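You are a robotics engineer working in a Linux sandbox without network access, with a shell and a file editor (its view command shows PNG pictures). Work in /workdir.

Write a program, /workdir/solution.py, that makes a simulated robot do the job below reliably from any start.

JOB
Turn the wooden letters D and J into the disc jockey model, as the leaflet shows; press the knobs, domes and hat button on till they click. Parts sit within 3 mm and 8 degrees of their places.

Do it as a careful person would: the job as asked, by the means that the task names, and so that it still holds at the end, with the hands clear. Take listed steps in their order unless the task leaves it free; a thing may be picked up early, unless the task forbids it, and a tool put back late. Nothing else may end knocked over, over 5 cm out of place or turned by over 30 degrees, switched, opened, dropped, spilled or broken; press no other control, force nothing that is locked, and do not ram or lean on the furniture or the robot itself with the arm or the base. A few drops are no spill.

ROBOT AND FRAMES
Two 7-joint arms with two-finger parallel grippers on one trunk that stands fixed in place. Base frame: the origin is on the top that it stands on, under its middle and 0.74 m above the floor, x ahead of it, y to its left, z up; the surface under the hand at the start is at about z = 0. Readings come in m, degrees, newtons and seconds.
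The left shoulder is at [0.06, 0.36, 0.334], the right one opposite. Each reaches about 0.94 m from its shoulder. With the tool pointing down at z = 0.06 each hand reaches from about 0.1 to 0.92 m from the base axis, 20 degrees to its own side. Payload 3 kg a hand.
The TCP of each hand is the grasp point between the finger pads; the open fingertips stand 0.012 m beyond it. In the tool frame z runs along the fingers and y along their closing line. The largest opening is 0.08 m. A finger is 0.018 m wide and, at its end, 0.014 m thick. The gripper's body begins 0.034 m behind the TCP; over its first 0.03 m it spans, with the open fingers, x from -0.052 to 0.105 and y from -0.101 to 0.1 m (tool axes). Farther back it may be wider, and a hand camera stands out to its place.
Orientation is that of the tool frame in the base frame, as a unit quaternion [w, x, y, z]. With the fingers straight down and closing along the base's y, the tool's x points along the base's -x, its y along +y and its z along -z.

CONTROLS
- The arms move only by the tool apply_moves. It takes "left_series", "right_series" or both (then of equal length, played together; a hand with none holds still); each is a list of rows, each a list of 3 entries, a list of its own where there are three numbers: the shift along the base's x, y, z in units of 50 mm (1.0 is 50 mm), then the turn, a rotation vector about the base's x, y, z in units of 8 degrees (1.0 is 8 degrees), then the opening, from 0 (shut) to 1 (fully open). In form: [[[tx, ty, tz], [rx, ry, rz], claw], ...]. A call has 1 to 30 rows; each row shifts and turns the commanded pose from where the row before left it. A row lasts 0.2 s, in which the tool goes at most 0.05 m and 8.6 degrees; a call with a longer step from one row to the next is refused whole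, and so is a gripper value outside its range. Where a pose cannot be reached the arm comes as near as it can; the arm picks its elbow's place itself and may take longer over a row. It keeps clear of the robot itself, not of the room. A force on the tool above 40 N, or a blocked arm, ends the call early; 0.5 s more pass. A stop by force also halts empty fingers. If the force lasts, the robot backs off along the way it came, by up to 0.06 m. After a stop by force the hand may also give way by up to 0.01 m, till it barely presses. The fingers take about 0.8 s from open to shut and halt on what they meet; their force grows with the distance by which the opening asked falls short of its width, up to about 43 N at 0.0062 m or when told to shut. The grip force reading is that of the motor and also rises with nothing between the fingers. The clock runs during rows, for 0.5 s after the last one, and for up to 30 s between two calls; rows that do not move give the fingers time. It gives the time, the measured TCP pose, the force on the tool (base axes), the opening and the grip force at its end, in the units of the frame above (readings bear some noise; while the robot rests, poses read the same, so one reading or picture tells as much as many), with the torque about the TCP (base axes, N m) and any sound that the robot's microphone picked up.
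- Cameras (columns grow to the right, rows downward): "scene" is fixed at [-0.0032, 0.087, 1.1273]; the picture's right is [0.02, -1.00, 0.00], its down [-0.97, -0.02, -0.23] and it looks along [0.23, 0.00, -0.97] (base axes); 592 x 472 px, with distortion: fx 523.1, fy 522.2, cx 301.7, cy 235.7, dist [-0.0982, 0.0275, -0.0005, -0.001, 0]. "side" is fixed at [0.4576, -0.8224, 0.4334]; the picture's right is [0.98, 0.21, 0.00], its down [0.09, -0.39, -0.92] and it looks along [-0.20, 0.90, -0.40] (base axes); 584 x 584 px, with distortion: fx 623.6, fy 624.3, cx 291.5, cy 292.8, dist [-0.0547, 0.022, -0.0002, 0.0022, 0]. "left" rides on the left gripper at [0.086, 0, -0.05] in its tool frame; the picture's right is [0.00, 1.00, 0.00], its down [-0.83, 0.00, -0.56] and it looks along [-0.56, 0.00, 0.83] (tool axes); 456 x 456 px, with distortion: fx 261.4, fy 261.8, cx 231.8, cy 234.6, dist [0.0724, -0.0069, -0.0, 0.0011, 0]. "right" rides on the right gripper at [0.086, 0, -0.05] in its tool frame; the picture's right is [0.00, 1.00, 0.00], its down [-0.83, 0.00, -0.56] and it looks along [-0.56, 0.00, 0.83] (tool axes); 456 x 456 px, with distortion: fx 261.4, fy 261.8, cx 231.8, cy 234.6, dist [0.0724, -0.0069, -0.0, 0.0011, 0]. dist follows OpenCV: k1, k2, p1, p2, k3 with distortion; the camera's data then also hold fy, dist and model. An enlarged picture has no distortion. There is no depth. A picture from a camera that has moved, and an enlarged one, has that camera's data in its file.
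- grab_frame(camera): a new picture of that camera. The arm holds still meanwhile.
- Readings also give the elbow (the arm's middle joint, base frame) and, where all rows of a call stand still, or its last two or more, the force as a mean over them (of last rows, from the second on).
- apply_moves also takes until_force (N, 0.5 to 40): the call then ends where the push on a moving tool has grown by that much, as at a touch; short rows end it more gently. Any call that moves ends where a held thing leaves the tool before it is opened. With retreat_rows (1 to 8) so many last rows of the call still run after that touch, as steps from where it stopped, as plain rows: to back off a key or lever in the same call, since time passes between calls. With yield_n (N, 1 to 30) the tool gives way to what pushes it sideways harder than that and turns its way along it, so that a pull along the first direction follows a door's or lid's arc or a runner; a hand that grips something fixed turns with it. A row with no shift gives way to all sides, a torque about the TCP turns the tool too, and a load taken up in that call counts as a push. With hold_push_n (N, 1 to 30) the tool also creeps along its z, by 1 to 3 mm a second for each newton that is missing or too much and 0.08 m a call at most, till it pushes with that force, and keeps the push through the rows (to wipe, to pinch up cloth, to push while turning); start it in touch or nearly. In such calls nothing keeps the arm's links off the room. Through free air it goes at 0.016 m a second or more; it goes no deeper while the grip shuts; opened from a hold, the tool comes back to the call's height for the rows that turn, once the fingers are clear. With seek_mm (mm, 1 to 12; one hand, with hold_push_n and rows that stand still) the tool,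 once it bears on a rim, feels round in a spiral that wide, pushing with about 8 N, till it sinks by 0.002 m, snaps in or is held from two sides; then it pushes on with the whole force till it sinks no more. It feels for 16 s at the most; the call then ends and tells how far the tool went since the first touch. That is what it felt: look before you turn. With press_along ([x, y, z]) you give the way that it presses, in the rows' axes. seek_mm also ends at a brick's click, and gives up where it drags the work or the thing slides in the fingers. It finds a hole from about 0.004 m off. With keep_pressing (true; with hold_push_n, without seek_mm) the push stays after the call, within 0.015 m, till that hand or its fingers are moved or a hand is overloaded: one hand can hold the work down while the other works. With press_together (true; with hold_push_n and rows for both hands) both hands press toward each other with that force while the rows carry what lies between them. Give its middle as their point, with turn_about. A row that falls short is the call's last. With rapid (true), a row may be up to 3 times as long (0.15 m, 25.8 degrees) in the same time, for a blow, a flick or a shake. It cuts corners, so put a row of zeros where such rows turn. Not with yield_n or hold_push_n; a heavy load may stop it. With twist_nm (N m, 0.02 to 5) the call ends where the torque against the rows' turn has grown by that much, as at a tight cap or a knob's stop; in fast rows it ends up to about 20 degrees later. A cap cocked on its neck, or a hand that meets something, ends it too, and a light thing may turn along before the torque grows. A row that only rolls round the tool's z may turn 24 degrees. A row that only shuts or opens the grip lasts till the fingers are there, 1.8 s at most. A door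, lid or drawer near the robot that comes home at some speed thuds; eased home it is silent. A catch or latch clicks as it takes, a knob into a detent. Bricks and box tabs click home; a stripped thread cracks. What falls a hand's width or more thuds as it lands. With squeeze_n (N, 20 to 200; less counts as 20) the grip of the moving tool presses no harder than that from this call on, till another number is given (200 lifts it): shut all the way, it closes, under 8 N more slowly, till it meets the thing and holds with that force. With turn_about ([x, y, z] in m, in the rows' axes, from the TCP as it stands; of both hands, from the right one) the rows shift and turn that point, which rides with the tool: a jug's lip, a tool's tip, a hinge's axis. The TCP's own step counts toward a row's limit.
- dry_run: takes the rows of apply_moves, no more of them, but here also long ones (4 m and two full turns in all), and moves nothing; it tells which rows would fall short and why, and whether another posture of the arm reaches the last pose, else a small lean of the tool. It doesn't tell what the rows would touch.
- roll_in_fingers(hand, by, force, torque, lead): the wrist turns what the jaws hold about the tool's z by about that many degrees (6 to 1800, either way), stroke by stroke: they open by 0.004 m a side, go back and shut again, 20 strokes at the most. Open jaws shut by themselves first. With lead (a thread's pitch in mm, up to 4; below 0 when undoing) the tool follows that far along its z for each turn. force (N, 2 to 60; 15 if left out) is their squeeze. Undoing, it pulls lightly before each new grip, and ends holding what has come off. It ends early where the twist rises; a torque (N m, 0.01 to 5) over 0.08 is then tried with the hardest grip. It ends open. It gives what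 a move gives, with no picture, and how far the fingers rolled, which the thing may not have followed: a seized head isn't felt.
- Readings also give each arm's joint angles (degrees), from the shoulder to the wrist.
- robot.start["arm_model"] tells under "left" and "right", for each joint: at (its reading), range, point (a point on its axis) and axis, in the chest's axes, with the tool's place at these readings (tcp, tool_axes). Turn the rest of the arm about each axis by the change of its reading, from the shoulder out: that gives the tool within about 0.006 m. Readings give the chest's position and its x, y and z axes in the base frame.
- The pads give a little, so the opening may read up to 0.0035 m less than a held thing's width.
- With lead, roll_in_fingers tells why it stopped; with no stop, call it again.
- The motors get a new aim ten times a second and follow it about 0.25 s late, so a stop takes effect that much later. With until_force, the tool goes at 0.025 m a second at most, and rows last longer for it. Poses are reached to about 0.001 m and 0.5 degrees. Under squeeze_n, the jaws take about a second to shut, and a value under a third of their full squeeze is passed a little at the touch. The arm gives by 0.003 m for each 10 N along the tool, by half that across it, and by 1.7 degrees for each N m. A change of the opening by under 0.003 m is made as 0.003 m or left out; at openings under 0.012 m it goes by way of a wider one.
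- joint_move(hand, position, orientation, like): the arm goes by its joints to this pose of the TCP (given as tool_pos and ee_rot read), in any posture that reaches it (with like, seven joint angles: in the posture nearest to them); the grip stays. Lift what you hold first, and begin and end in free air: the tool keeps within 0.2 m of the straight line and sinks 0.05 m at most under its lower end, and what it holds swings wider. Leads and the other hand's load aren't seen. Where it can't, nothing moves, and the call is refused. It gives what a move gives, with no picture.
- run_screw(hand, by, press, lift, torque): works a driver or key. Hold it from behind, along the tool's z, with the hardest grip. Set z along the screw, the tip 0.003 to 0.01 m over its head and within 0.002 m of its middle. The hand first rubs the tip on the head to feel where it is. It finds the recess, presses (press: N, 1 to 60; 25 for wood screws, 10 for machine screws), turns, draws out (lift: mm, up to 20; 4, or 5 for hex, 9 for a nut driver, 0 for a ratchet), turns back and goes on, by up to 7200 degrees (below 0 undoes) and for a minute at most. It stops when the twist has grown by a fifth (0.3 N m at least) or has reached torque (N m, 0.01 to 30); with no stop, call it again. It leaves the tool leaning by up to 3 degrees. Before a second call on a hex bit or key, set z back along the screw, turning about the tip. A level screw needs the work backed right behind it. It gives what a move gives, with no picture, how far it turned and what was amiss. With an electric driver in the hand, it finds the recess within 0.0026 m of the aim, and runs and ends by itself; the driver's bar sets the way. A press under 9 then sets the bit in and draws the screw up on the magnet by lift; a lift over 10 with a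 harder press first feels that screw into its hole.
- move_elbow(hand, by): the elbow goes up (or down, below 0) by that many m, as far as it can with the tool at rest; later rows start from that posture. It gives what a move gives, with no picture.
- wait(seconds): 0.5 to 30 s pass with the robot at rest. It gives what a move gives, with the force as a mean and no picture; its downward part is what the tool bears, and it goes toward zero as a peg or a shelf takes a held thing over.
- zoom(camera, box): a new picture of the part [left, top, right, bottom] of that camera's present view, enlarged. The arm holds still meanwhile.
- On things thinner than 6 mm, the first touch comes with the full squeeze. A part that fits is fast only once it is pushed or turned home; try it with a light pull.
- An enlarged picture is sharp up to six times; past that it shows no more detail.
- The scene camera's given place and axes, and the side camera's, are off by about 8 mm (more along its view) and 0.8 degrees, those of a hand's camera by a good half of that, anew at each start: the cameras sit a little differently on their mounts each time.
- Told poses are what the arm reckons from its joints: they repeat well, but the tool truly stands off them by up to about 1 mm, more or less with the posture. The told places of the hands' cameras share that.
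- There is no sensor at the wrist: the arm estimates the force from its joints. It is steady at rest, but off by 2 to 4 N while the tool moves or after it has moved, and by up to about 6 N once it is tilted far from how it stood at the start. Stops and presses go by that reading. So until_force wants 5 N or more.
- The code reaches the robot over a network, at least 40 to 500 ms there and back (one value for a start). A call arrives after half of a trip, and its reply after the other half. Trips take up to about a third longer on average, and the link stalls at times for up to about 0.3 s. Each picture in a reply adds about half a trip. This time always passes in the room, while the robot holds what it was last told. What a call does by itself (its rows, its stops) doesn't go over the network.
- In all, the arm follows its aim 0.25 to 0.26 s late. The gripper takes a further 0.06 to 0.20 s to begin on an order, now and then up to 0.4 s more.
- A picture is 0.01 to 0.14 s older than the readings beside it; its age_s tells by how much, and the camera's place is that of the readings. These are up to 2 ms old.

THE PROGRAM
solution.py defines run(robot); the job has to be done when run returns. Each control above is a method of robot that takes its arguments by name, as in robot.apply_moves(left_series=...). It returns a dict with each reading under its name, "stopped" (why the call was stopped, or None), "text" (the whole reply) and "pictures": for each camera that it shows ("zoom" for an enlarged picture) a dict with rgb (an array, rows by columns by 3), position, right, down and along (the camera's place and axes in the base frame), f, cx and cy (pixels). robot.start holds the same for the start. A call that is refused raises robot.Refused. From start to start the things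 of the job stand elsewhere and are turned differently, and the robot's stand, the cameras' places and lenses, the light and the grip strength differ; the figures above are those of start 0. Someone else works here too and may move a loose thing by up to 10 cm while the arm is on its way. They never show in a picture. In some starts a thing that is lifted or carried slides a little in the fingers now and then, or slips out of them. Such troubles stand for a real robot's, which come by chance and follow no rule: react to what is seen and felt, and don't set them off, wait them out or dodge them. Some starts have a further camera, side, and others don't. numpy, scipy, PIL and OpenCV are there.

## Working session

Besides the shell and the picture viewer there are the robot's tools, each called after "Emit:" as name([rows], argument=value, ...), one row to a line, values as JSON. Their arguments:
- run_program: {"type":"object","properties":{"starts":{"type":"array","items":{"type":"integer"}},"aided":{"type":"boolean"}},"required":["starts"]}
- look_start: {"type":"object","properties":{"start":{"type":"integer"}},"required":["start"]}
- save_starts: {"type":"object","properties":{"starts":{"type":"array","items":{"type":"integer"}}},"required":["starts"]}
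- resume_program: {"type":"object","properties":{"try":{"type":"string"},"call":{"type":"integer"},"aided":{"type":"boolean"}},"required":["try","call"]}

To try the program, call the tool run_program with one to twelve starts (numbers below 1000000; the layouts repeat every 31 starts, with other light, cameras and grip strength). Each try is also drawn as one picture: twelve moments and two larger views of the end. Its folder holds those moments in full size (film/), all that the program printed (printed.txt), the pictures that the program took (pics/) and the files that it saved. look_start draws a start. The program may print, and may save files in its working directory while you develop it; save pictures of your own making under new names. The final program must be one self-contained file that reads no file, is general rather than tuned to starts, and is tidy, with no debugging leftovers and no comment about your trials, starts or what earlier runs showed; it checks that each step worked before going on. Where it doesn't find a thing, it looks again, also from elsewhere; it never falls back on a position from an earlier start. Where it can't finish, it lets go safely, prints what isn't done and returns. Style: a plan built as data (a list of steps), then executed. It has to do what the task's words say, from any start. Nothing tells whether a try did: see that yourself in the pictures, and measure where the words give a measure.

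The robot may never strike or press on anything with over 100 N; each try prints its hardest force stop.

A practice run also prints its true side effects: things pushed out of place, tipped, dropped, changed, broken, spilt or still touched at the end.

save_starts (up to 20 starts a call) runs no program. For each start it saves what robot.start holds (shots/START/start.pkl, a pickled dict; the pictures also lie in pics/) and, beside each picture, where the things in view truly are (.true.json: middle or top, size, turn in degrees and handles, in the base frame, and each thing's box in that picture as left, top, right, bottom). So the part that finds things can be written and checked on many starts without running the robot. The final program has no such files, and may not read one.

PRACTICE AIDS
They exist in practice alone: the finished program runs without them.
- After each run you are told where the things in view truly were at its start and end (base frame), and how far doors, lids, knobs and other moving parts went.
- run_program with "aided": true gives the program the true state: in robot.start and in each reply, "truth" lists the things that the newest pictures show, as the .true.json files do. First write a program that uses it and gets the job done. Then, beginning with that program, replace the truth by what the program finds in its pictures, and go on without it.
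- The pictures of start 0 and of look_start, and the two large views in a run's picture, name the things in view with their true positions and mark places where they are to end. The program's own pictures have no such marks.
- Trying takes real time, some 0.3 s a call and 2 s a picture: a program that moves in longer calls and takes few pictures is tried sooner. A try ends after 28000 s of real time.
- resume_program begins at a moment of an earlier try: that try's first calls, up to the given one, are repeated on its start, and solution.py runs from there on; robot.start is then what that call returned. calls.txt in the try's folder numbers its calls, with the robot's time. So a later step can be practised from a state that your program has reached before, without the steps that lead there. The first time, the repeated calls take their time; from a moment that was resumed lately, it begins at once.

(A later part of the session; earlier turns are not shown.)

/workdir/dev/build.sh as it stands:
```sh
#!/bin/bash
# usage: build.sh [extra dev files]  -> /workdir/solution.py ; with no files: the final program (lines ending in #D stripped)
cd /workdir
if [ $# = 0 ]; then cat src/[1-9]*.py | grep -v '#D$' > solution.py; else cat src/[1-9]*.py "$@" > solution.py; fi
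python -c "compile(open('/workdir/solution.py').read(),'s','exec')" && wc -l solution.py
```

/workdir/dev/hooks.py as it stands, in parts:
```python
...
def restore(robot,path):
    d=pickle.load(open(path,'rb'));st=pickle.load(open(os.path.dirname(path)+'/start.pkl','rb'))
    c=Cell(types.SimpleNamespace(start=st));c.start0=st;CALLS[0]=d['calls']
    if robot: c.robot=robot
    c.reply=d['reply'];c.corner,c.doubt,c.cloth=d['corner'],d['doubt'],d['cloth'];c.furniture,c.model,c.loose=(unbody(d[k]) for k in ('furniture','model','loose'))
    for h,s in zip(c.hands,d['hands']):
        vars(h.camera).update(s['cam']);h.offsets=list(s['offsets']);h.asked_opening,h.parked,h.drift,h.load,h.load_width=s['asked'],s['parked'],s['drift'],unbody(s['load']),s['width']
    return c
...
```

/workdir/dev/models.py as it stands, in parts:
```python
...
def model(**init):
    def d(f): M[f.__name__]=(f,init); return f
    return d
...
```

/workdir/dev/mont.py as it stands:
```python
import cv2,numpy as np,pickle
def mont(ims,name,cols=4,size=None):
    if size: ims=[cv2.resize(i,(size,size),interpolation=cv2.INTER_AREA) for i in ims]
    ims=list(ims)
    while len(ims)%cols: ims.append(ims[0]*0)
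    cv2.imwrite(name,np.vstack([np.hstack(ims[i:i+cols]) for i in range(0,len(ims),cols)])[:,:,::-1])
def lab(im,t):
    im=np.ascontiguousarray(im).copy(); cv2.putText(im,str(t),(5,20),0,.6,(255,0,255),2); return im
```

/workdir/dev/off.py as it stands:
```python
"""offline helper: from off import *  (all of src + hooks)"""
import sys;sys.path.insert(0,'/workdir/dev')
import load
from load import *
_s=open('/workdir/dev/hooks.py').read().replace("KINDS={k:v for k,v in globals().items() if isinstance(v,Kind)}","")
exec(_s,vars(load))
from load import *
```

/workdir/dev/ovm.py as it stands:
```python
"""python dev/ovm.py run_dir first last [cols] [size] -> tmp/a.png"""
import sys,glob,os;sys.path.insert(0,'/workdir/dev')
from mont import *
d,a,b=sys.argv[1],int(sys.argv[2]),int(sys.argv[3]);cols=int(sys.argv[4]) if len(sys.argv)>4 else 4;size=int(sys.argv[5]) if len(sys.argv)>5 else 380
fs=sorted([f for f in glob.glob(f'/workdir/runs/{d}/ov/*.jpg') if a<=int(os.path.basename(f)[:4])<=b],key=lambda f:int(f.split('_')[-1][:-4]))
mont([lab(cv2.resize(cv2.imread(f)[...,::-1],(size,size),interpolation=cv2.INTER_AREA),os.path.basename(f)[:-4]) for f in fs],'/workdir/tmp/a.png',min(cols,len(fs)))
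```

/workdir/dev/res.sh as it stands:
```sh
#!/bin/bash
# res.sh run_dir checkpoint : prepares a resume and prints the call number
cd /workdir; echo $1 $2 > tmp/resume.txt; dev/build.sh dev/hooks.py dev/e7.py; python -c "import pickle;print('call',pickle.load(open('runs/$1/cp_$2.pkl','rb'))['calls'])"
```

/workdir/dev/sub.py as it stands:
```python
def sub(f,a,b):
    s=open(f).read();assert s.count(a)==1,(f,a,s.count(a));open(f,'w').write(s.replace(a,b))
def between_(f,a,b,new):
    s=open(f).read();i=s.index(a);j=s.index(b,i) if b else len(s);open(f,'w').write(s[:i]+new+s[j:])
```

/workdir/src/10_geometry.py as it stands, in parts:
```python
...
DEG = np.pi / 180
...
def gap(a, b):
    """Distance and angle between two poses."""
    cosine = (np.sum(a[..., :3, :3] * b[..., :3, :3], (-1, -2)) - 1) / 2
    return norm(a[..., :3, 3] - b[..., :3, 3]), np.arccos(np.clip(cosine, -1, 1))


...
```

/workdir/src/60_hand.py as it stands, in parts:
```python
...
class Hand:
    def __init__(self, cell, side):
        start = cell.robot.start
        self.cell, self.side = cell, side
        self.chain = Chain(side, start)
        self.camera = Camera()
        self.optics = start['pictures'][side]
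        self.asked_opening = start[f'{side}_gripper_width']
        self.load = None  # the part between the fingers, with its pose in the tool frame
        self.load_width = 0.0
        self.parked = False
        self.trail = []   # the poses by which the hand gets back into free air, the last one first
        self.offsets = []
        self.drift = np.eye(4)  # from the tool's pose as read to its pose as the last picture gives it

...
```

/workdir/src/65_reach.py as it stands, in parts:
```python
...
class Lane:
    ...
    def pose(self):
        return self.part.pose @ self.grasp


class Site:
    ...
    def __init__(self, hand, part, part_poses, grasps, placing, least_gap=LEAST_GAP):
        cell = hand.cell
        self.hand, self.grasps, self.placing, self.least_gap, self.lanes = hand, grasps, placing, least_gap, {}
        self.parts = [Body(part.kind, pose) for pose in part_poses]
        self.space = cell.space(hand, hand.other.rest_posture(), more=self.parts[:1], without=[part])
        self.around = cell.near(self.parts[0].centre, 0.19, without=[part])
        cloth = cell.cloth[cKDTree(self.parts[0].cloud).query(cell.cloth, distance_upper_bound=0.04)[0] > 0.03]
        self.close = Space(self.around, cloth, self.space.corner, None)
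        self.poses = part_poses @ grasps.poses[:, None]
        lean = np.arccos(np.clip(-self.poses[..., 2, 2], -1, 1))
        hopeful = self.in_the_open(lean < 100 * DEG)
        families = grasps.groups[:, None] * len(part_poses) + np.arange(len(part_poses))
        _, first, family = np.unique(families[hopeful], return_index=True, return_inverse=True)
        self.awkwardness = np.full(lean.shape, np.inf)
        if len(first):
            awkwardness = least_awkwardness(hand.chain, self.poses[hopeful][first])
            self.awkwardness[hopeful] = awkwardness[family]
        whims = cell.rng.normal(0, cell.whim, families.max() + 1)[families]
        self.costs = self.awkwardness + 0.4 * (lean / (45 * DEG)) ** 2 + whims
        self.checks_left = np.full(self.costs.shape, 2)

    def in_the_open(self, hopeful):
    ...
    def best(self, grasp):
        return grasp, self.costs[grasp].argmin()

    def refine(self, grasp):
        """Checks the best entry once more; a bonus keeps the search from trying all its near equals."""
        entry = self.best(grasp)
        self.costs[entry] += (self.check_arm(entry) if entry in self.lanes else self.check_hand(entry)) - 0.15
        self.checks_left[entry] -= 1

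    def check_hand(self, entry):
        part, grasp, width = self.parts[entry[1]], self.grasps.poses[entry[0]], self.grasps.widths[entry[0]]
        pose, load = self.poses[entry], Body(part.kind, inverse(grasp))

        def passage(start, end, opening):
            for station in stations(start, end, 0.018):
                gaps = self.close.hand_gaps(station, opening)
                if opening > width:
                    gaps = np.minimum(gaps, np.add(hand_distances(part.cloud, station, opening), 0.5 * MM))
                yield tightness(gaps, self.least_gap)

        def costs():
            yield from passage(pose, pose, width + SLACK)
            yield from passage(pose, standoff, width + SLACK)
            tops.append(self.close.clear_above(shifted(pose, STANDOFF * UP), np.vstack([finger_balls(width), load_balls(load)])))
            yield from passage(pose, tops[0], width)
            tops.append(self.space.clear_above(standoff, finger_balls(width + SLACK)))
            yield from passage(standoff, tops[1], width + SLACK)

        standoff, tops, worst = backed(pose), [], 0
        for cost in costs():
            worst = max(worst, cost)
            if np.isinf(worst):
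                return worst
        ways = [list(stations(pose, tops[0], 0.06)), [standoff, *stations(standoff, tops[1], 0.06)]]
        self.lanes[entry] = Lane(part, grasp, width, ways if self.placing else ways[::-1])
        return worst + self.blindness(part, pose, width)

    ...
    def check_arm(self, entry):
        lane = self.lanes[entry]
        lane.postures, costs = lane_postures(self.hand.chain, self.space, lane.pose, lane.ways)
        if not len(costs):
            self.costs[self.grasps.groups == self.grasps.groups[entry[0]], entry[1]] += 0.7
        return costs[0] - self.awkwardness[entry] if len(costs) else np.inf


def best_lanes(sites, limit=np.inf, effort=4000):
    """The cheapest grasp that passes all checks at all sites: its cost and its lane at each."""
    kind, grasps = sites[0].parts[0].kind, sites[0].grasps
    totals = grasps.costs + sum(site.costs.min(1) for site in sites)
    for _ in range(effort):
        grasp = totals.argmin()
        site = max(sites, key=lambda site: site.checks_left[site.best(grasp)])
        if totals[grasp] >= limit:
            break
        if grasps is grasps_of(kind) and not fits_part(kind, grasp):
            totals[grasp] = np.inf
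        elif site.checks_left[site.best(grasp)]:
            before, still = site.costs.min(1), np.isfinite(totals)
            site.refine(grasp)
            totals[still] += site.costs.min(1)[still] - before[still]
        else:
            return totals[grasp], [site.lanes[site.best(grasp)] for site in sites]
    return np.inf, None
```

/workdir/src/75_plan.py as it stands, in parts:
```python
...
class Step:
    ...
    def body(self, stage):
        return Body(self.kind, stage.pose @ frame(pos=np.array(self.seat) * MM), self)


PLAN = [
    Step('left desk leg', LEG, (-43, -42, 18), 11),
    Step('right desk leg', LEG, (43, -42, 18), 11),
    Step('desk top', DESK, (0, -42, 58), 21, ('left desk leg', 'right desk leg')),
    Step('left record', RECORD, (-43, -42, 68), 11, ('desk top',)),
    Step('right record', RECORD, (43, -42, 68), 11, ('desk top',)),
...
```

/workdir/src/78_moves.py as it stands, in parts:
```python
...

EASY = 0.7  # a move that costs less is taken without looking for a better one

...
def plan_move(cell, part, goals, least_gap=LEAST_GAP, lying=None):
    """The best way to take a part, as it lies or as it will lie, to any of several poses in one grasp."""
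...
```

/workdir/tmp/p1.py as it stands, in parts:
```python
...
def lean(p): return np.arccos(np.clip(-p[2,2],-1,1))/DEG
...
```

```bash
cd /workdir && cat > /tmp/a.py <<'EOF'
import sys,re;sys.path.insert(0,'dev')
from off import *
import cProfile,pstats
c=restore(None,'runs/024_start10/cp_s3.pkl')
step=PLAN[4];goals=step.body(c.model[0]).pose@step.kind.symmetries
part=[p for p in c.loose if p.kind is step.kind][0]
pr=cProfile.Profile();pr.enable()
m=plan_move(c,part,goals);pr.disable();print(m.cost,m.hand and m.hand.side,m.lanes and m.lanes[0].pose.round(2))
pstats.Stats(pr).sort_stats('cumtime').print_stats(22)
EOF
OMP_NUM_THREADS=1 python /tmp/a.py | cut -c1-150
```

```text
1.8938791446682488 right [[ 0.55 -0.77 -0.32  0.23]
 [-0.67 -0.63  0.39  0.35]
 [-0.5  -0.   -0.87  0.02]
 [ 0.    0.    0.    1.  ]]
         9142944 function calls (9142934 primitive calls) in 25.173 seconds

   Ordered by: cumulative time
   List reduced from 296 to 22 due to restriction <22>

   ncalls  tottime  percall  cumtime  percall filename:lineno(function)
        1    0.002    0.002   25.182   25.182 /workdir/dev/../src/78_moves.py:19(plan_move)
        2    0.060    0.030   24.038   12.019 /workdir/dev/../src/65_reach.py:214(best_lanes)
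     1951    0.020    0.000   23.385    0.012 /workdir/dev/../src/65_reach.py:161(refine)
     1716    0.079    0.000   20.300    0.012 /workdir/dev/../src/65_reach.py:167(check_hand)
    15650    0.042    0.000   18.707    0.001 /workdir/dev/../src/65_reach.py:178(costs)
    19334    0.087    0.000   11.516    0.001 /workdir/dev/../src/65_reach.py:171(passage)
    13934    0.445    0.000    9.033    0.001 /workdir/dev/../src/35_space.py:95(hand_gaps)
    22156    3.514    0.000    6.672    0.000 /workdir/dev/../src/35_space.py:46(hand_distances)
     2456    5.619    0.002    6.014    0.002 /workdir/dev/../src/35_space.py:88(clear_above)
      235    0.007    0.000    3.062    0.013 /workdir/dev/../src/65_reach.py:206(check_arm)
      235    0.008    0.000    3.054    0.013 /workdir/dev/../src/65_reach.py:83(lane_postures)
       79    0.018    0.000    2.473    0.031 /workdir/dev/../src/65_reach.py:68(follow_ways)
    44444    0.774    0.000    1.933    0.000 /workdir/dev/../src/10_geometry.py:109(box_distance)
   324742    1.488    0.000    1.488    0.000 {method 'reduce' of 'numpy.ufunc' objects}
      771    0.947    0.001    1.389    0.002 /workdir/dev/../src/35_space.py:70(arm_gaps)
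      532    0.135    0.000    1.373    0.003 /workdir/dev/../src/30_arm.py:110(follow)
   231505    0.123    0.000    1.323    0.000 {method 'min' of 'numpy.ndarray' objects}
    59731    0.514    0.000    1.263    0.000 /workdir/dev/../src/20_shapes.py:129(depth)
     1228    0.050    0.000    1.208    0.001 /workdir/dev/../src/65_reach.py:195(blindness)
```

```bash
cd /workdir && cat > /tmp/ed.py <<'EOF'
from sub import *
between_('src/65_reach.py',"    def refine(self, grasp):","    def check_hand(",'''    def refine(self, grasp):
        """Checks the best entry once more; a growing bonus keeps the search from trying all its near equals."""
        entry = self.best(grasp)
        rise = self.check_arm(entry) if entry in self.lanes else self.check_hand(entry)
        self.patience += 0.003 * np.isfinite(rise)
        self.costs[entry] += rise - self.patience
        self.bonuses[entry] += self.patience
        self.checks_left[entry] -= 1

''')
sub('src/65_reach.py',"self.patience +=","self.bonus +=")
sub('src/65_reach.py',"rise - self.patience","rise - self.bonus")
sub('src/65_reach.py',"+= self.patience","+= self.bonus")
sub('src/65_reach.py',"""        self.checks_left = np.full(self.costs.shape, 2)
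""","""        for pose in hand.shunned:
            distance, angle = gap(self.poses, pose)
            self.costs += 2 * np.exp(-(distance / 0.03) ** 2 - (angle / (20 * DEG)) ** 2)
        self.checks_left, self.bonuses, self.bonus = np.full(lean.shape, 2), np.zeros(lean.shape), 0.1
""")
sub('src/65_reach.py',"""            return totals[grasp], [site.lanes[site.best(grasp)] for site in sites]
""","""            return (totals[grasp] + sum(site.bonuses[site.best(grasp)] for site in sites),
                    [site.lanes[site.best(grasp)] for site in sites])
""")
sub('src/60_hand.py',"""        self.offsets = []""","""        self.shunned = []  # tool poses at which something went wrong
        self.offsets = []""")
sub('src/78_moves.py',"EASY = 0.7","EASY = 1.3")
EOF
PYTHONPATH=dev python /tmp/ed.py; OMP_NUM_THREADS=1 python /tmp/a.py | cut -c1-150 | head -20;  dev/res.sh 024_start10 s3
```

```text
2.493879144668254 right [[ 0.55 -0.77 -0.32  0.23]
 [-0.67 -0.63  0.39  0.35]
 [-0.5  -0.   -0.87  0.02]
 [ 0.    0.    0.    1.  ]]
         5026507 function calls (5026497 primitive calls) in 14.076 seconds

   Ordered by: cumulative time
   List reduced from 297 to 22 due to restriction <22>

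   ncalls  tottime  percall  cumtime  percall filename:lineno(function)
        1    0.002    0.002   14.081   14.081 /workdir/dev/../src/78_moves.py:19(plan_move)
        2    0.032    0.016   12.865    6.433 /workdir/dev/../src/65_reach.py:220(best_lanes)
     1099    0.018    0.000   12.444    0.011 /workdir/dev/../src/65_reach.py:164(refine)
      910    0.042    0.000   10.573    0.012 /workdir/dev/../src/65_reach.py:173(check_hand)
     8349    0.023    0.000    9.761    0.001 /workdir/dev/../src/65_reach.py:184(costs)
    10259    0.050    0.000    6.113    0.001 /workdir/dev/../src/65_reach.py:177(passage)
     7439    0.237    0.000    4.753    0.001 /workdir/dev/../src/35_space.py:95(hand_gaps)
    11840    1.819    0.000    3.552    0.000 /workdir/dev/../src/35_space.py:46(hand_distances)
     1272    2.787    0.002    3.029    0.002 /workdir/dev/../src/35_space.py:88(clear_above)
      189    0.005    0.000    1.851    0.010 /workdir/dev/../src/65_reach.py:212(check_arm)
2500 solution.py
call 198
```

Emit:
resume_program(try="024_start10", call=198)

```text
start 10: the program ran to its end; ended at 682 s after 219 calls; force stops 2, the hardest at 48 N; side effects: none; picture: runs/026_start10/film.png
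truly, at the start (base frame, m): model stage middle [0.341, 0.004, 0.015], turned 180.0 degrees; toy speaker middle [0.49, 0.378, 0.039], turned -156.0 degrees; desk leg middle [0.338, 0.495, 0.031], turned -90.0 degrees; toy record middle [0.235, 0.349, 0.011], turned 138.0 degrees; toy speaker middle [0.44, 0.225, 0.041], turned -90.0 degrees; desk leg middle [0.361, 0.372, 0.037], turned -27.0 degrees; toy record middle [0.431, 0.289, 0.011], turned 25.0 degrees; desk top middle [0.305, 0.352, 0.015], turned -90.0 degrees; mixer block middle [0.225, 0.487, 0.011], turned -170.0 degrees; trouser block middle [0.256, 0.134, 0.028], turned -8.0 degrees; shirt block middle [0.248, -0.24, 0.03], turned -94.0 degrees; reaching arm middle [0.27, -0.351, 0.012], turned 114.0 degrees; raised arm middle [0.3, -0.094, 0.018], turned 155.0 degrees; j-shaped head middle [0.138, -0.113, 0.031], turned 58.0 degrees; d-shaped hat middle [0.339, -0.263, 0.031], turned 174.0 degrees; toy headphones middle [0.419, -0.188, 0.017], turned -32.0 degrees
truly, at the end (base frame, m): model stage middle [0.341, 0.005, 0.015], turned 180.0 degrees; toy speaker middle [0.49, 0.378, 0.039], turned -156.0 degrees; desk leg middle [0.384, 0.047, 0.049], turned -164.0 degrees; toy record middle [0.298, 0.047, 0.073], turned -140.0 degrees; toy speaker middle [0.44, 0.225, 0.041], turned -90.0 degrees; desk leg middle [0.298, 0.047, 0.049], turned -68.0 degrees; toy record middle [0.384, 0.047, 0.073], turned 43.0 degrees; desk top middle [0.341, 0.047, 0.067], turned 0.0 degrees; mixer block middle [0.342, 0.047, 0.079], turned -180.0 degrees; trouser block middle [0.341, -0.019, 0.046], turned 0.0 degrees; shirt block middle [0.341, -0.019, 0.088], turned 179.0 degrees; reaching arm middle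 [0.376, 0.002, 0.093], turned 179.0 degrees; raised arm middle [0.3, -0.094, 0.018], turned 155.0 degrees; j-shaped head middle [0.138, -0.113, 0.031], turned 58.0 degrees; d-shaped hat middle [0.339, -0.263, 0.031], turned 174.0 degrees; toy headphones middle [0.419, -0.188, 0.017], turned -32.0 degrees
miss [-0.16  0.03 -0.34] mm [0.1 0.  0. ] deg
[ 623| 446|379]    width 15.4 force 26 [-1.2  0.7  3. ]
[ 627| 452|382]    load [ 0.01  0.03 -0.41] mm [-0.1 -0.1 -0. ] deg firm 0.99 slid 0.99 of 99 alt [ 0.08  0.06 -0.46] mm [-0.1 -0.1 -0.1] deg
[ 634| 461|386]    load [-0.09  0.03 -0.45] mm [-0.2 -0.5  0.2] deg firm 1.00 slid 1.00 of 99 alt [-0.06  0.04 -0.48] mm [-0.3 -0.5  0.2] deg
[ 642| 470|388]    set down stopped in row 5 (left hand): the force on the too [-0.49  0.22  0.06] mm [ 0.2 -0.  -0. ] deg [-0.9  1.1  2.7]
[ 645| 473|391]    watch [0.21 0.02 0.09] mm [ 0.1 -0.   0. ] deg share 1.00 last 1.00 of 113 sd [0.32 0.4  0.4 ]
[ 647| 475|392] take REACHIN(384,485,6.7)y150 left cost 1.52 w 10 lean 0/0
[ 654| 479|396]    watch [-0.18 -0.15  0.09] mm [-0.1  0.1 -0.2] deg share 0.98 last 0.98 of 135 sd [0.35 0.31 0.49]
[ 657| 482|398]    watch [-0.16 -0.07  0.2 ] mm [-0.1  0.2 -0.2] deg share 0.97 last 0.97 of 131 sd [0.25 0.22 0.3 ]
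[ 660| 484|400]    watch [-0.22 -0.11  0.26] mm [-0.1  0.2 -0.2] deg share 0.98 last 0.98 of 114 sd [0.2  0.18 0.22]
[ 662| 485|401]    miss [ 0.53 -0.4  -0.64] mm [ 0.2 -0.  -0.2] deg
[ 662| 485|401]    width 9.4 force 26 [-0.9  1.   2.8]
[ 665| 490|404]    load [ 0.52  0.82 -0.17] mm [0.7 0.  2.8] deg firm 0.99 slid 1.00 of 101 alt [ 0.61  0.81 -0.21] mm [0.9 0.2 3.1] deg
[ 669| 496|407]    load [ 0.81  0.36 -0.21] mm [2.8 0.3 2.5] deg firm 0.85 slid 0.99 of 100 alt [ 0.81  0.36 -0.21] mm [2.8 0.3 2.5] deg
[ 669| 496|407]    watch [0.4  0.28 0.79] mm [-0.1  0.1 -0.1] deg share 0.91 last 0.91 of 444 sd [0.31 0.35 0.42]
[ 671| 499|409]    load [ 0.65  0.41 -0.11] mm [2.  0.1 1.9] deg firm 0.90 slid 0.99 of 100 alt [ 0.81  0.35 -0.22] mm [2.8 0.2 2.3] deg
[ 671| 499|409]    watch [0.4  0.11 1.16] mm [-0.1  0.3 -0. ] deg share 0.90 last 0.87 of 392 sd [0.22 0.25 0.28]
[ 673| 501|411]    load [ 0.64  0.4  -0.11] mm [ 2.2 -0.2  2.2] deg firm 0.88 slid 0.90 of 101 alt [ 0.74  0.35 -0.22] mm [ 2.9 -0.4  2.7] deg
[ 673| 501|411]    watch [0.34 0.08 1.23] mm [-0.   0.3  0. ] deg share 0.90 last 0.94 of 234 sd [0.18 0.2  0.22]
[ 675| 503|412]    before push [  0.73  -0.08 -10.33] mm [-0.1 -0.1  0.1] deg [-0.7 -0.4  3.2]
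[ 677| 509|413]    pushed None [-2.97  0.63  2.37] mm [0.7 0.3 0.1] deg [ 1.5  2.8 16.2] [-0.15  0.05  0.13] ['stops so far: 2, the hardest at 48 N']
[ 681| 516|416]    watch [-0.05 -0.47  0.01] mm [-4.4 -0.1 -1.1] deg share 0.99 last 0.99 of 98 sd [0.34 0.38 0.41]
[ 682| 517|417] == raised arm
[ 682| 521|417] NO PLAN
```

```bash
cd /workdir && grep -v "watch\|load\|miss" runs/026_start10/printed.txt | cut -c1-250; grep -n -i "stop" runs/026_start10/calls.txt | head
```

```text
[ 345|  66|198] == right record
[ 345|  78|198] take RECORD(235,349,9.8)y85 right cost 2.49 w 42 lean 30/30
[ 382| 103|212]    width 40.6 force 26 [0.7 0.6 3. ]
[ 396| 124|224]    before push [ -0.3   -0.5  -12.15] mm [0.3 0.3 0.2] deg [ 1.5 -0.6  2.2]
[ 398| 133|225]    pushed stopped in row 9 (right hand): the force on the to [ 0.3  -0.3   1.35] mm [0.3 0.3 0.2] deg [2.2 0.3 0.5] [-0.13  0.15  0.02] []
[ 403| 139|229] == mixer
[ 403| 141|229] take MIXER(225,488,10.2)y10 left cost 2.85 w 48 lean 30/30
[ 416| 151|235]    dry every row is in reach 0.7541639402729645 [ 0.64 -0.18 -0.14 -2.93  0.19  2.24  0.18]
[ 425| 158|241]    width 47.6 force 26 [-1.7  0.   2.2]
[ 437| 178|252]    before push [ 0.64  0.59 -8.53] mm [0.1 0.1 0.3] deg [-1.3  0.9  2.2]
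[ 439| 188|253]    pushed stopped in row 8 (left hand): the force on the too [-0.46  0.1  -0.03] mm [-0.1 -0.1 -0.1] deg [-2.  -1.4  2.4] [ 0.06 -0.22  0.17] []
[ 444| 194|257] == rear knob
[ 444| 195|257] take KNOB(584,433,7.0)y3 left cost 0.43 w 14 lean 0/0
[ 458| 205|267]    width 13.2 force 26 [-1.3  0.3  4.2]
[ 470| 224|279]    before push [-0.33  0.68 -8.06] mm [0.1 0.  0.3] deg [-1.5  1.   2.3]
[ 473| 235|280]    pushed None [-1.13  1.67  3.04] mm [ 0.4 -0.1  0.1] deg [-3.7 -1.9 16.7] [-0.13 -0.17  0.13] ['heard: snap']
[ 475| 246|281]    pressed stopped in row 7 (left hand): the force on the too [-1.03  2.17  4.94] mm [0.4 0.4 0.3] deg [-3.7  0.3  4.3] ['stops so far: 1, the hardest at 48 N']
[ 479| 259|285] == front knob
[ 479| 260|285] take KNOB(434,157,7.5)y89 left cost 0.89 w 14 lean 15/15
[ 491| 270|294]    width 13.1 force 26 [-0.9  0.8  2.9]
[ 502| 285|305]    before push [ 0.26  0.49 -8.4 ] mm [-0.3 -0.  -0.3] deg [-2.   0.9  2.8]
[ 504| 294|306]    pushed None [-0.34  0.09  3.9 ] mm [ 0.5 -0.3  0.4] deg [-3.7  1.8 16.4] [ 0.03 -0.35  0.07] ['heard: snap', 'stops so far: 1, the hardest at 48 N']
[ 506| 306|307]    pressed stopped in row 7 (left hand): the force on the too [-0.74  1.49  4.  ] mm [0.2 0.2 0.2] deg [-2.9  0.1  4.2] ['stops so far: 2, the hardest at 48 N']
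[ 511| 317|311] == trousers
[ 511| 322|311] take TROUSER(256,134,28.2)y172 right cost 1.00 w 38 lean 0/0
[ 535| 341|323]    width 37.4 force 26 [ 0.4 -1.5 -0.8]
[ 549| 360|335]    before push [  0.22  -0.11 -10.71] mm [ 0.4  0.1 -0.3] deg [-0.3  0.1  0.1]
[ 551| 366|336]    pushed stopped in row 9 (right hand): the force on the to [ 0.32 -0.01 -0.91] mm [-0.2  0.1 -0.3] deg [ 0.8 -0.4 -0.3] [0.12 0.26 0.04] ['stops so far: 2, the hardest at 48 N']
[ 556| 371|340] == shirt
[ 556| 377|340] take SHIRT(249,-240,29.4)y-94 left cost 1.07 w 72 lean 0/0
[ 576| 389|346]    dry every row is in reach 0.33125944895580045 [-1.3   0.53  0.04 -1.92 -0.02  2.45 -1.18]
[ 584| 395|352]    width 71.2 force 26 [-1.   1.3  2.8]
[ 598| 414|363]    before push [  0.03  -0.13 -11.05] mm [ 0.3  0.1 -0. ] deg [0.2 1.2 2. ]
[ 600| 423|364]    pushed stopped in row 9 (left hand): the force on the too [-0.07 -0.03 -1.25] mm [ 0.1  0.1 -0. ] deg [-0.3  1.1  4. ] [-0.05 -0.04  0.13] ['stops so far: 2, the hardest at 48 N']
[ 605| 428|368] == reaching arm
[ 605| 431|368] take REACHIN(270,-350,11.5)y114 left cost 1.47 w 16 lean 15/15
[ 623| 446|379]    width 15.4 force 26 [-1.2  0.7  3. ]
[ 642| 470|388]    set down stopped in row 5 (left hand): the force on the too [-0.49  0.22  0.06] mm [ 0.2 -0.  -0. ] deg [-0.9  1.1  2.7]
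[ 647| 475|392] take REACHIN(384,485,6.7)y150 left cost 1.52 w 10 lean 0/0
[ 662| 485|401]    width 9.4 force 26 [-0.9  1.   2.8]
[ 675| 503|412]    before push [  0.73  -0.08 -10.33] mm [-0.1 -0.1  0.1] deg [-0.7 -0.4  3.2]
[ 677| 509|413]    pushed None [-2.97  0.63  2.37] mm [0.7 0.3 0.1] deg [ 1.5  2.8 16.2] [-0.15  0.05  0.13] ['stops so far: 2, the hardest at 48 N']
[ 682| 517|417] == raised arm
[ 682| 521|417] NO PLAN
```

View /workdir/runs/026_start10/film.png

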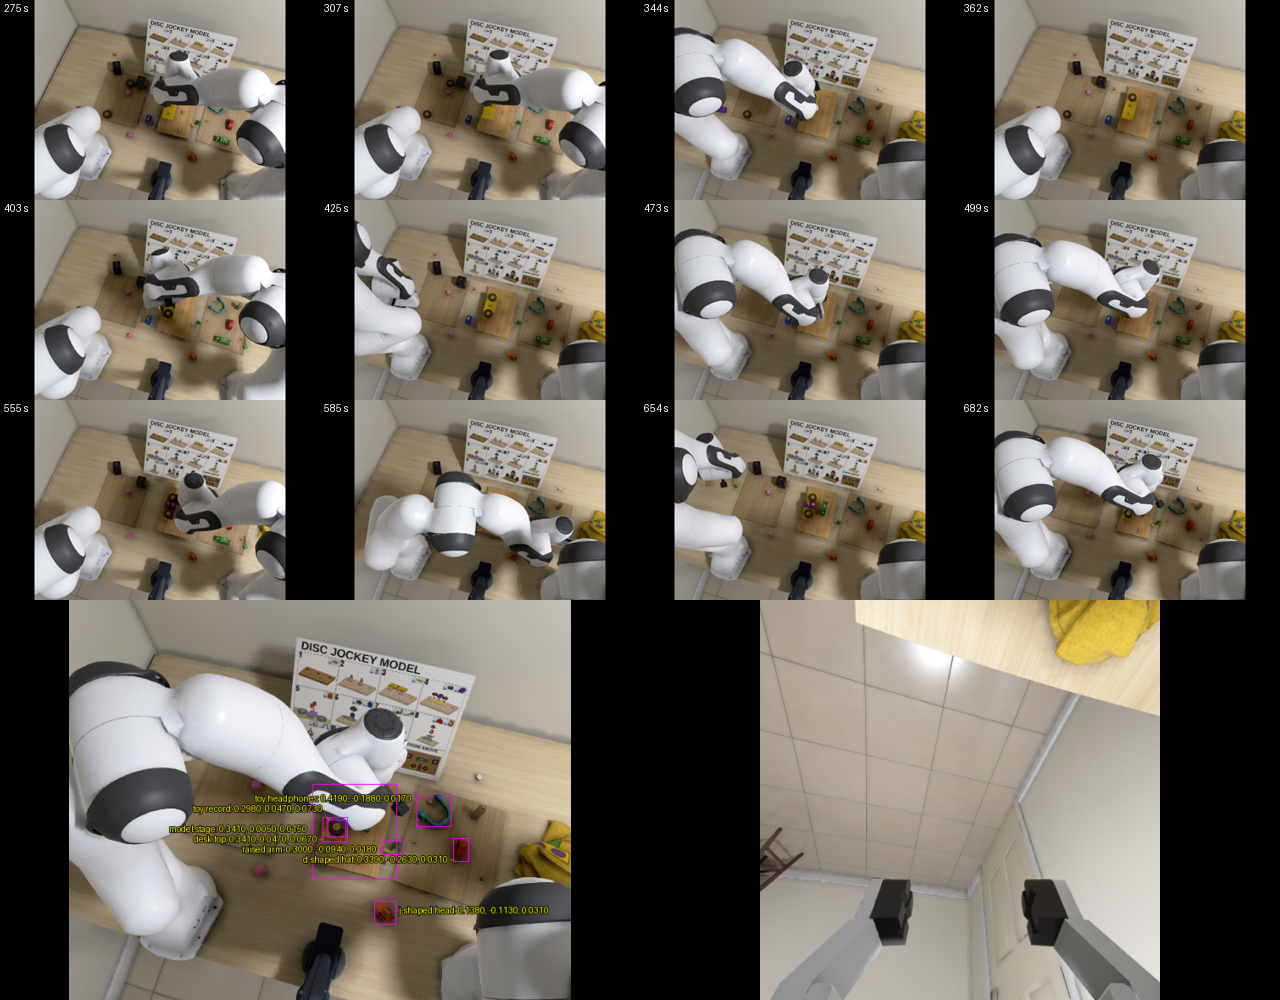

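```bash
cd /workdir && sed -n '/rear knob/,/== trousers/p' runs/026_start10/printed.txt | cut -c1-200; python dev/ovm.py 026_start10 276 310 6 280
```

```text
[ 444| 194|257] == rear knob
[ 444| 195|257] take KNOB(584,433,7.0)y3 left cost 0.43 w 14 lean 0/0
[ 450| 200|262]    watch [ 0.19 -0.55  0.04] mm [ 0.3 -0.8 -0.3] deg share 0.98 last 0.98 of 79 sd [0.4  0.3  0.55]
[ 454| 202|264]    watch [ 0.15 -0.51  0.07] mm [ 0.4 -0.7 -1.5] deg share 0.99 last 1.00 of 78 sd [0.29 0.21 0.34]
[ 456| 204|266]    watch [ 0.09 -0.47  0.19] mm [ 0.4 -0.6 -1.7] deg share 0.99 last 0.99 of 75 sd [0.23 0.17 0.24]
[ 458| 205|267]    miss [-0.45 -0.26  0.32] mm [ 0.2 -0.1 -0.1] deg
[ 458| 205|267]    width 13.2 force 26 [-1.3  0.3  4.2]
[ 461| 211|270]    load [-1.44  0.01  0.41] mm [ 0.2 -1.2  0. ] deg firm 0.97 slid 0.98 of 49 alt [-1.7  -0.    0.58] mm [ 0.2 -1.2 -0. ] deg
[ 465| 217|274]    load [-1.29  0.01  0.29] mm [-0.  -1.4 -0. ] deg firm 0.95 slid 0.68 of 47 alt [ 2.03 -0.39 -1.07] mm [ 0.8 10.9 -0.2] deg
[ 465| 217|274]    watch [0.43 0.17 0.76] mm [-0.   0.  -0.4] deg share 0.83 last 0.83 of 391 sd [0.35 0.37 0.44]
[ 467| 220|276]    load [-1.3   0.01  0.33] mm [ 0.  -1.4  0. ] deg firm 0.97 slid 0.96 of 45 alt [-1.67  0.04  0.56] mm [-0.2 -1.2 -0.1] deg
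[ 467| 220|276]    watch [0.33 0.29 1.03] mm [ 0.   0.1 -0.3] deg share 0.83 last 0.80 of 313 sd [0.24 0.26 0.3 ]
[ 469| 223|278]    load [-1.62  0.    0.46] mm [ 0.1 -1.5  0. ] deg firm 0.95 slid 0.75 of 46 alt [-0.1   0.11  0.08] mm [-0.3  7.7  0.1] deg
[ 469| 223|278]    watch [0.34 0.34 1.1 ] mm [-0.  -0.  -0.3] deg share 0.83 last 0.89 of 197 sd [0.19 0.21 0.23]
[ 470| 224|279]    before push [-0.33  0.68 -8.06] mm [0.1 0.  0.3] deg [-1.5  1.   2.3]
[ 473| 235|280]    pushed None [-1.13  1.67  3.04] mm [ 0.4 -0.1  0.1] deg [-3.7 -1.9 16.7] [-0.13 -0.17  0.13] ['heard: snap']
[ 475| 246|281]    pressed stopped in row 7 (left hand): the force on the too [-1.03  2.17  4.94] mm [0.4 0.4 0.3] deg [-3.7  0.3  4.3] ['stops so far: 1, the hardest at 48 N']
[ 478| 259|284]    watch [ 0.16 -0.95  0.65] mm [-1.2 -0.5  0.1] deg share 0.97 last 0.97 of 79 sd [0.33 0.38 0.41]
[ 479| 259|285] == front knob
[ 479| 260|285] take KNOB(434,157,7.5)y89 left cost 0.89 w 14 lean 15/15
[ 483| 263|289]    watch [-0.16 -0.64  0.11] mm [-0.5 -0.2 -0.4] deg share 0.99 last 0.99 of 73 sd [0.3  0.35 0.62]
[ 486| 266|291]    watch [-0.19 -0.44  0.35] mm [-0.6 -0.1 -0.7] deg share 0.99 last 1.00 of 75 sd [0.21 0.25 0.38]
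[ 489| 269|293]    watch [-0.19 -0.42  0.4 ] mm [-0.6 -0.1 -0.9] deg share 0.99 last 0.00 of 0 sd [0.21 0.25 0.38]
[ 491| 270|294]    miss [ 0.8   0.87 -0.62] mm [-0.3  0.3  0.1] deg
[ 491| 270|294]    width 13.1 force 26 [-0.9  0.8  2.9]
[ 494| 275|297]    load [-0.7   0.13  0.58] mm [-0.2 -0.8 -0.1] deg firm 0.97 slid 0.97 of 54 alt [-1.    0.15  0.78] mm [-0.4 -0.7  0. ] deg
[ 496| 278|300]    load [-0.89  0.11  0.73] mm [-0.3 -0.8 -0.1] deg firm 0.93 slid 0.95 of 54 alt [-1.57  0.11  1.19] mm [-0.3 -0.4 -0.1] deg
[ 496| 279|300]    watch [-0.12 -0.23  1.16] mm [0.  0.  0.3] deg share 0.81 last 0.81 of 411 sd [0.33 0.35 0.48]
[ 498| 281|302]    load [-1.1   0.01  0.77] mm [ 0.1 -1.2  0. ] deg firm 0.96 slid 0.97 of 53 alt [-1.78  0.01  1.26] mm [ 0.3 -0.7  0.1] deg
[ 498| 282|302]    watch [-0.22 -0.23  1.22] mm [0.1 0.2 0.2] deg share 0.86 last 0.87 of 292 sd [0.23 0.25 0.35]
[ 500| 284|304]    load [-1.13  0.13  0.78] mm [-0.3 -1.3 -0.1] deg firm 0.98 slid 0.98 of 53 alt [-1.6   0.14  1.15] mm [-0.3 -0.8  0. ] deg
[ 500| 284|304]    watch [-0.16 -0.3   1.09] mm [0.  0.4 0.2] deg share 0.89 last 0.94 of 193 sd [0.19 0.2  0.27]
[ 502| 285|305]    before push [ 0.26  0.49 -8.4 ] mm [-0.3 -0.  -0.3] deg [-2.   0.9  2.8]
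[ 504| 294|306]    pushed None [-0.34  0.09  3.9 ] mm [ 0.5 -0.3  0.4] deg [-3.7  1.8 16.4] [ 0.03 -0.35  0.07] ['heard: snap', 'stops so far: 1, the hardest at 48 N']
[ 506| 306|307]    pressed stopped in row 7 (left hand): the force on the too [-0.74  1.49  4.  ] mm [0.2 0.2 0.2] deg [-2.9  0.1  4.2] ['stops so far: 2, the hardest at 48 N']
[ 510| 317|310]    watch [ 0.19 -0.43  1.23] mm [-0.5 -0.4 -0.1] deg share 0.98 last 0.98 of 77 sd [0.31 0.34 0.48]
[ 511| 317|311] == trousers
```

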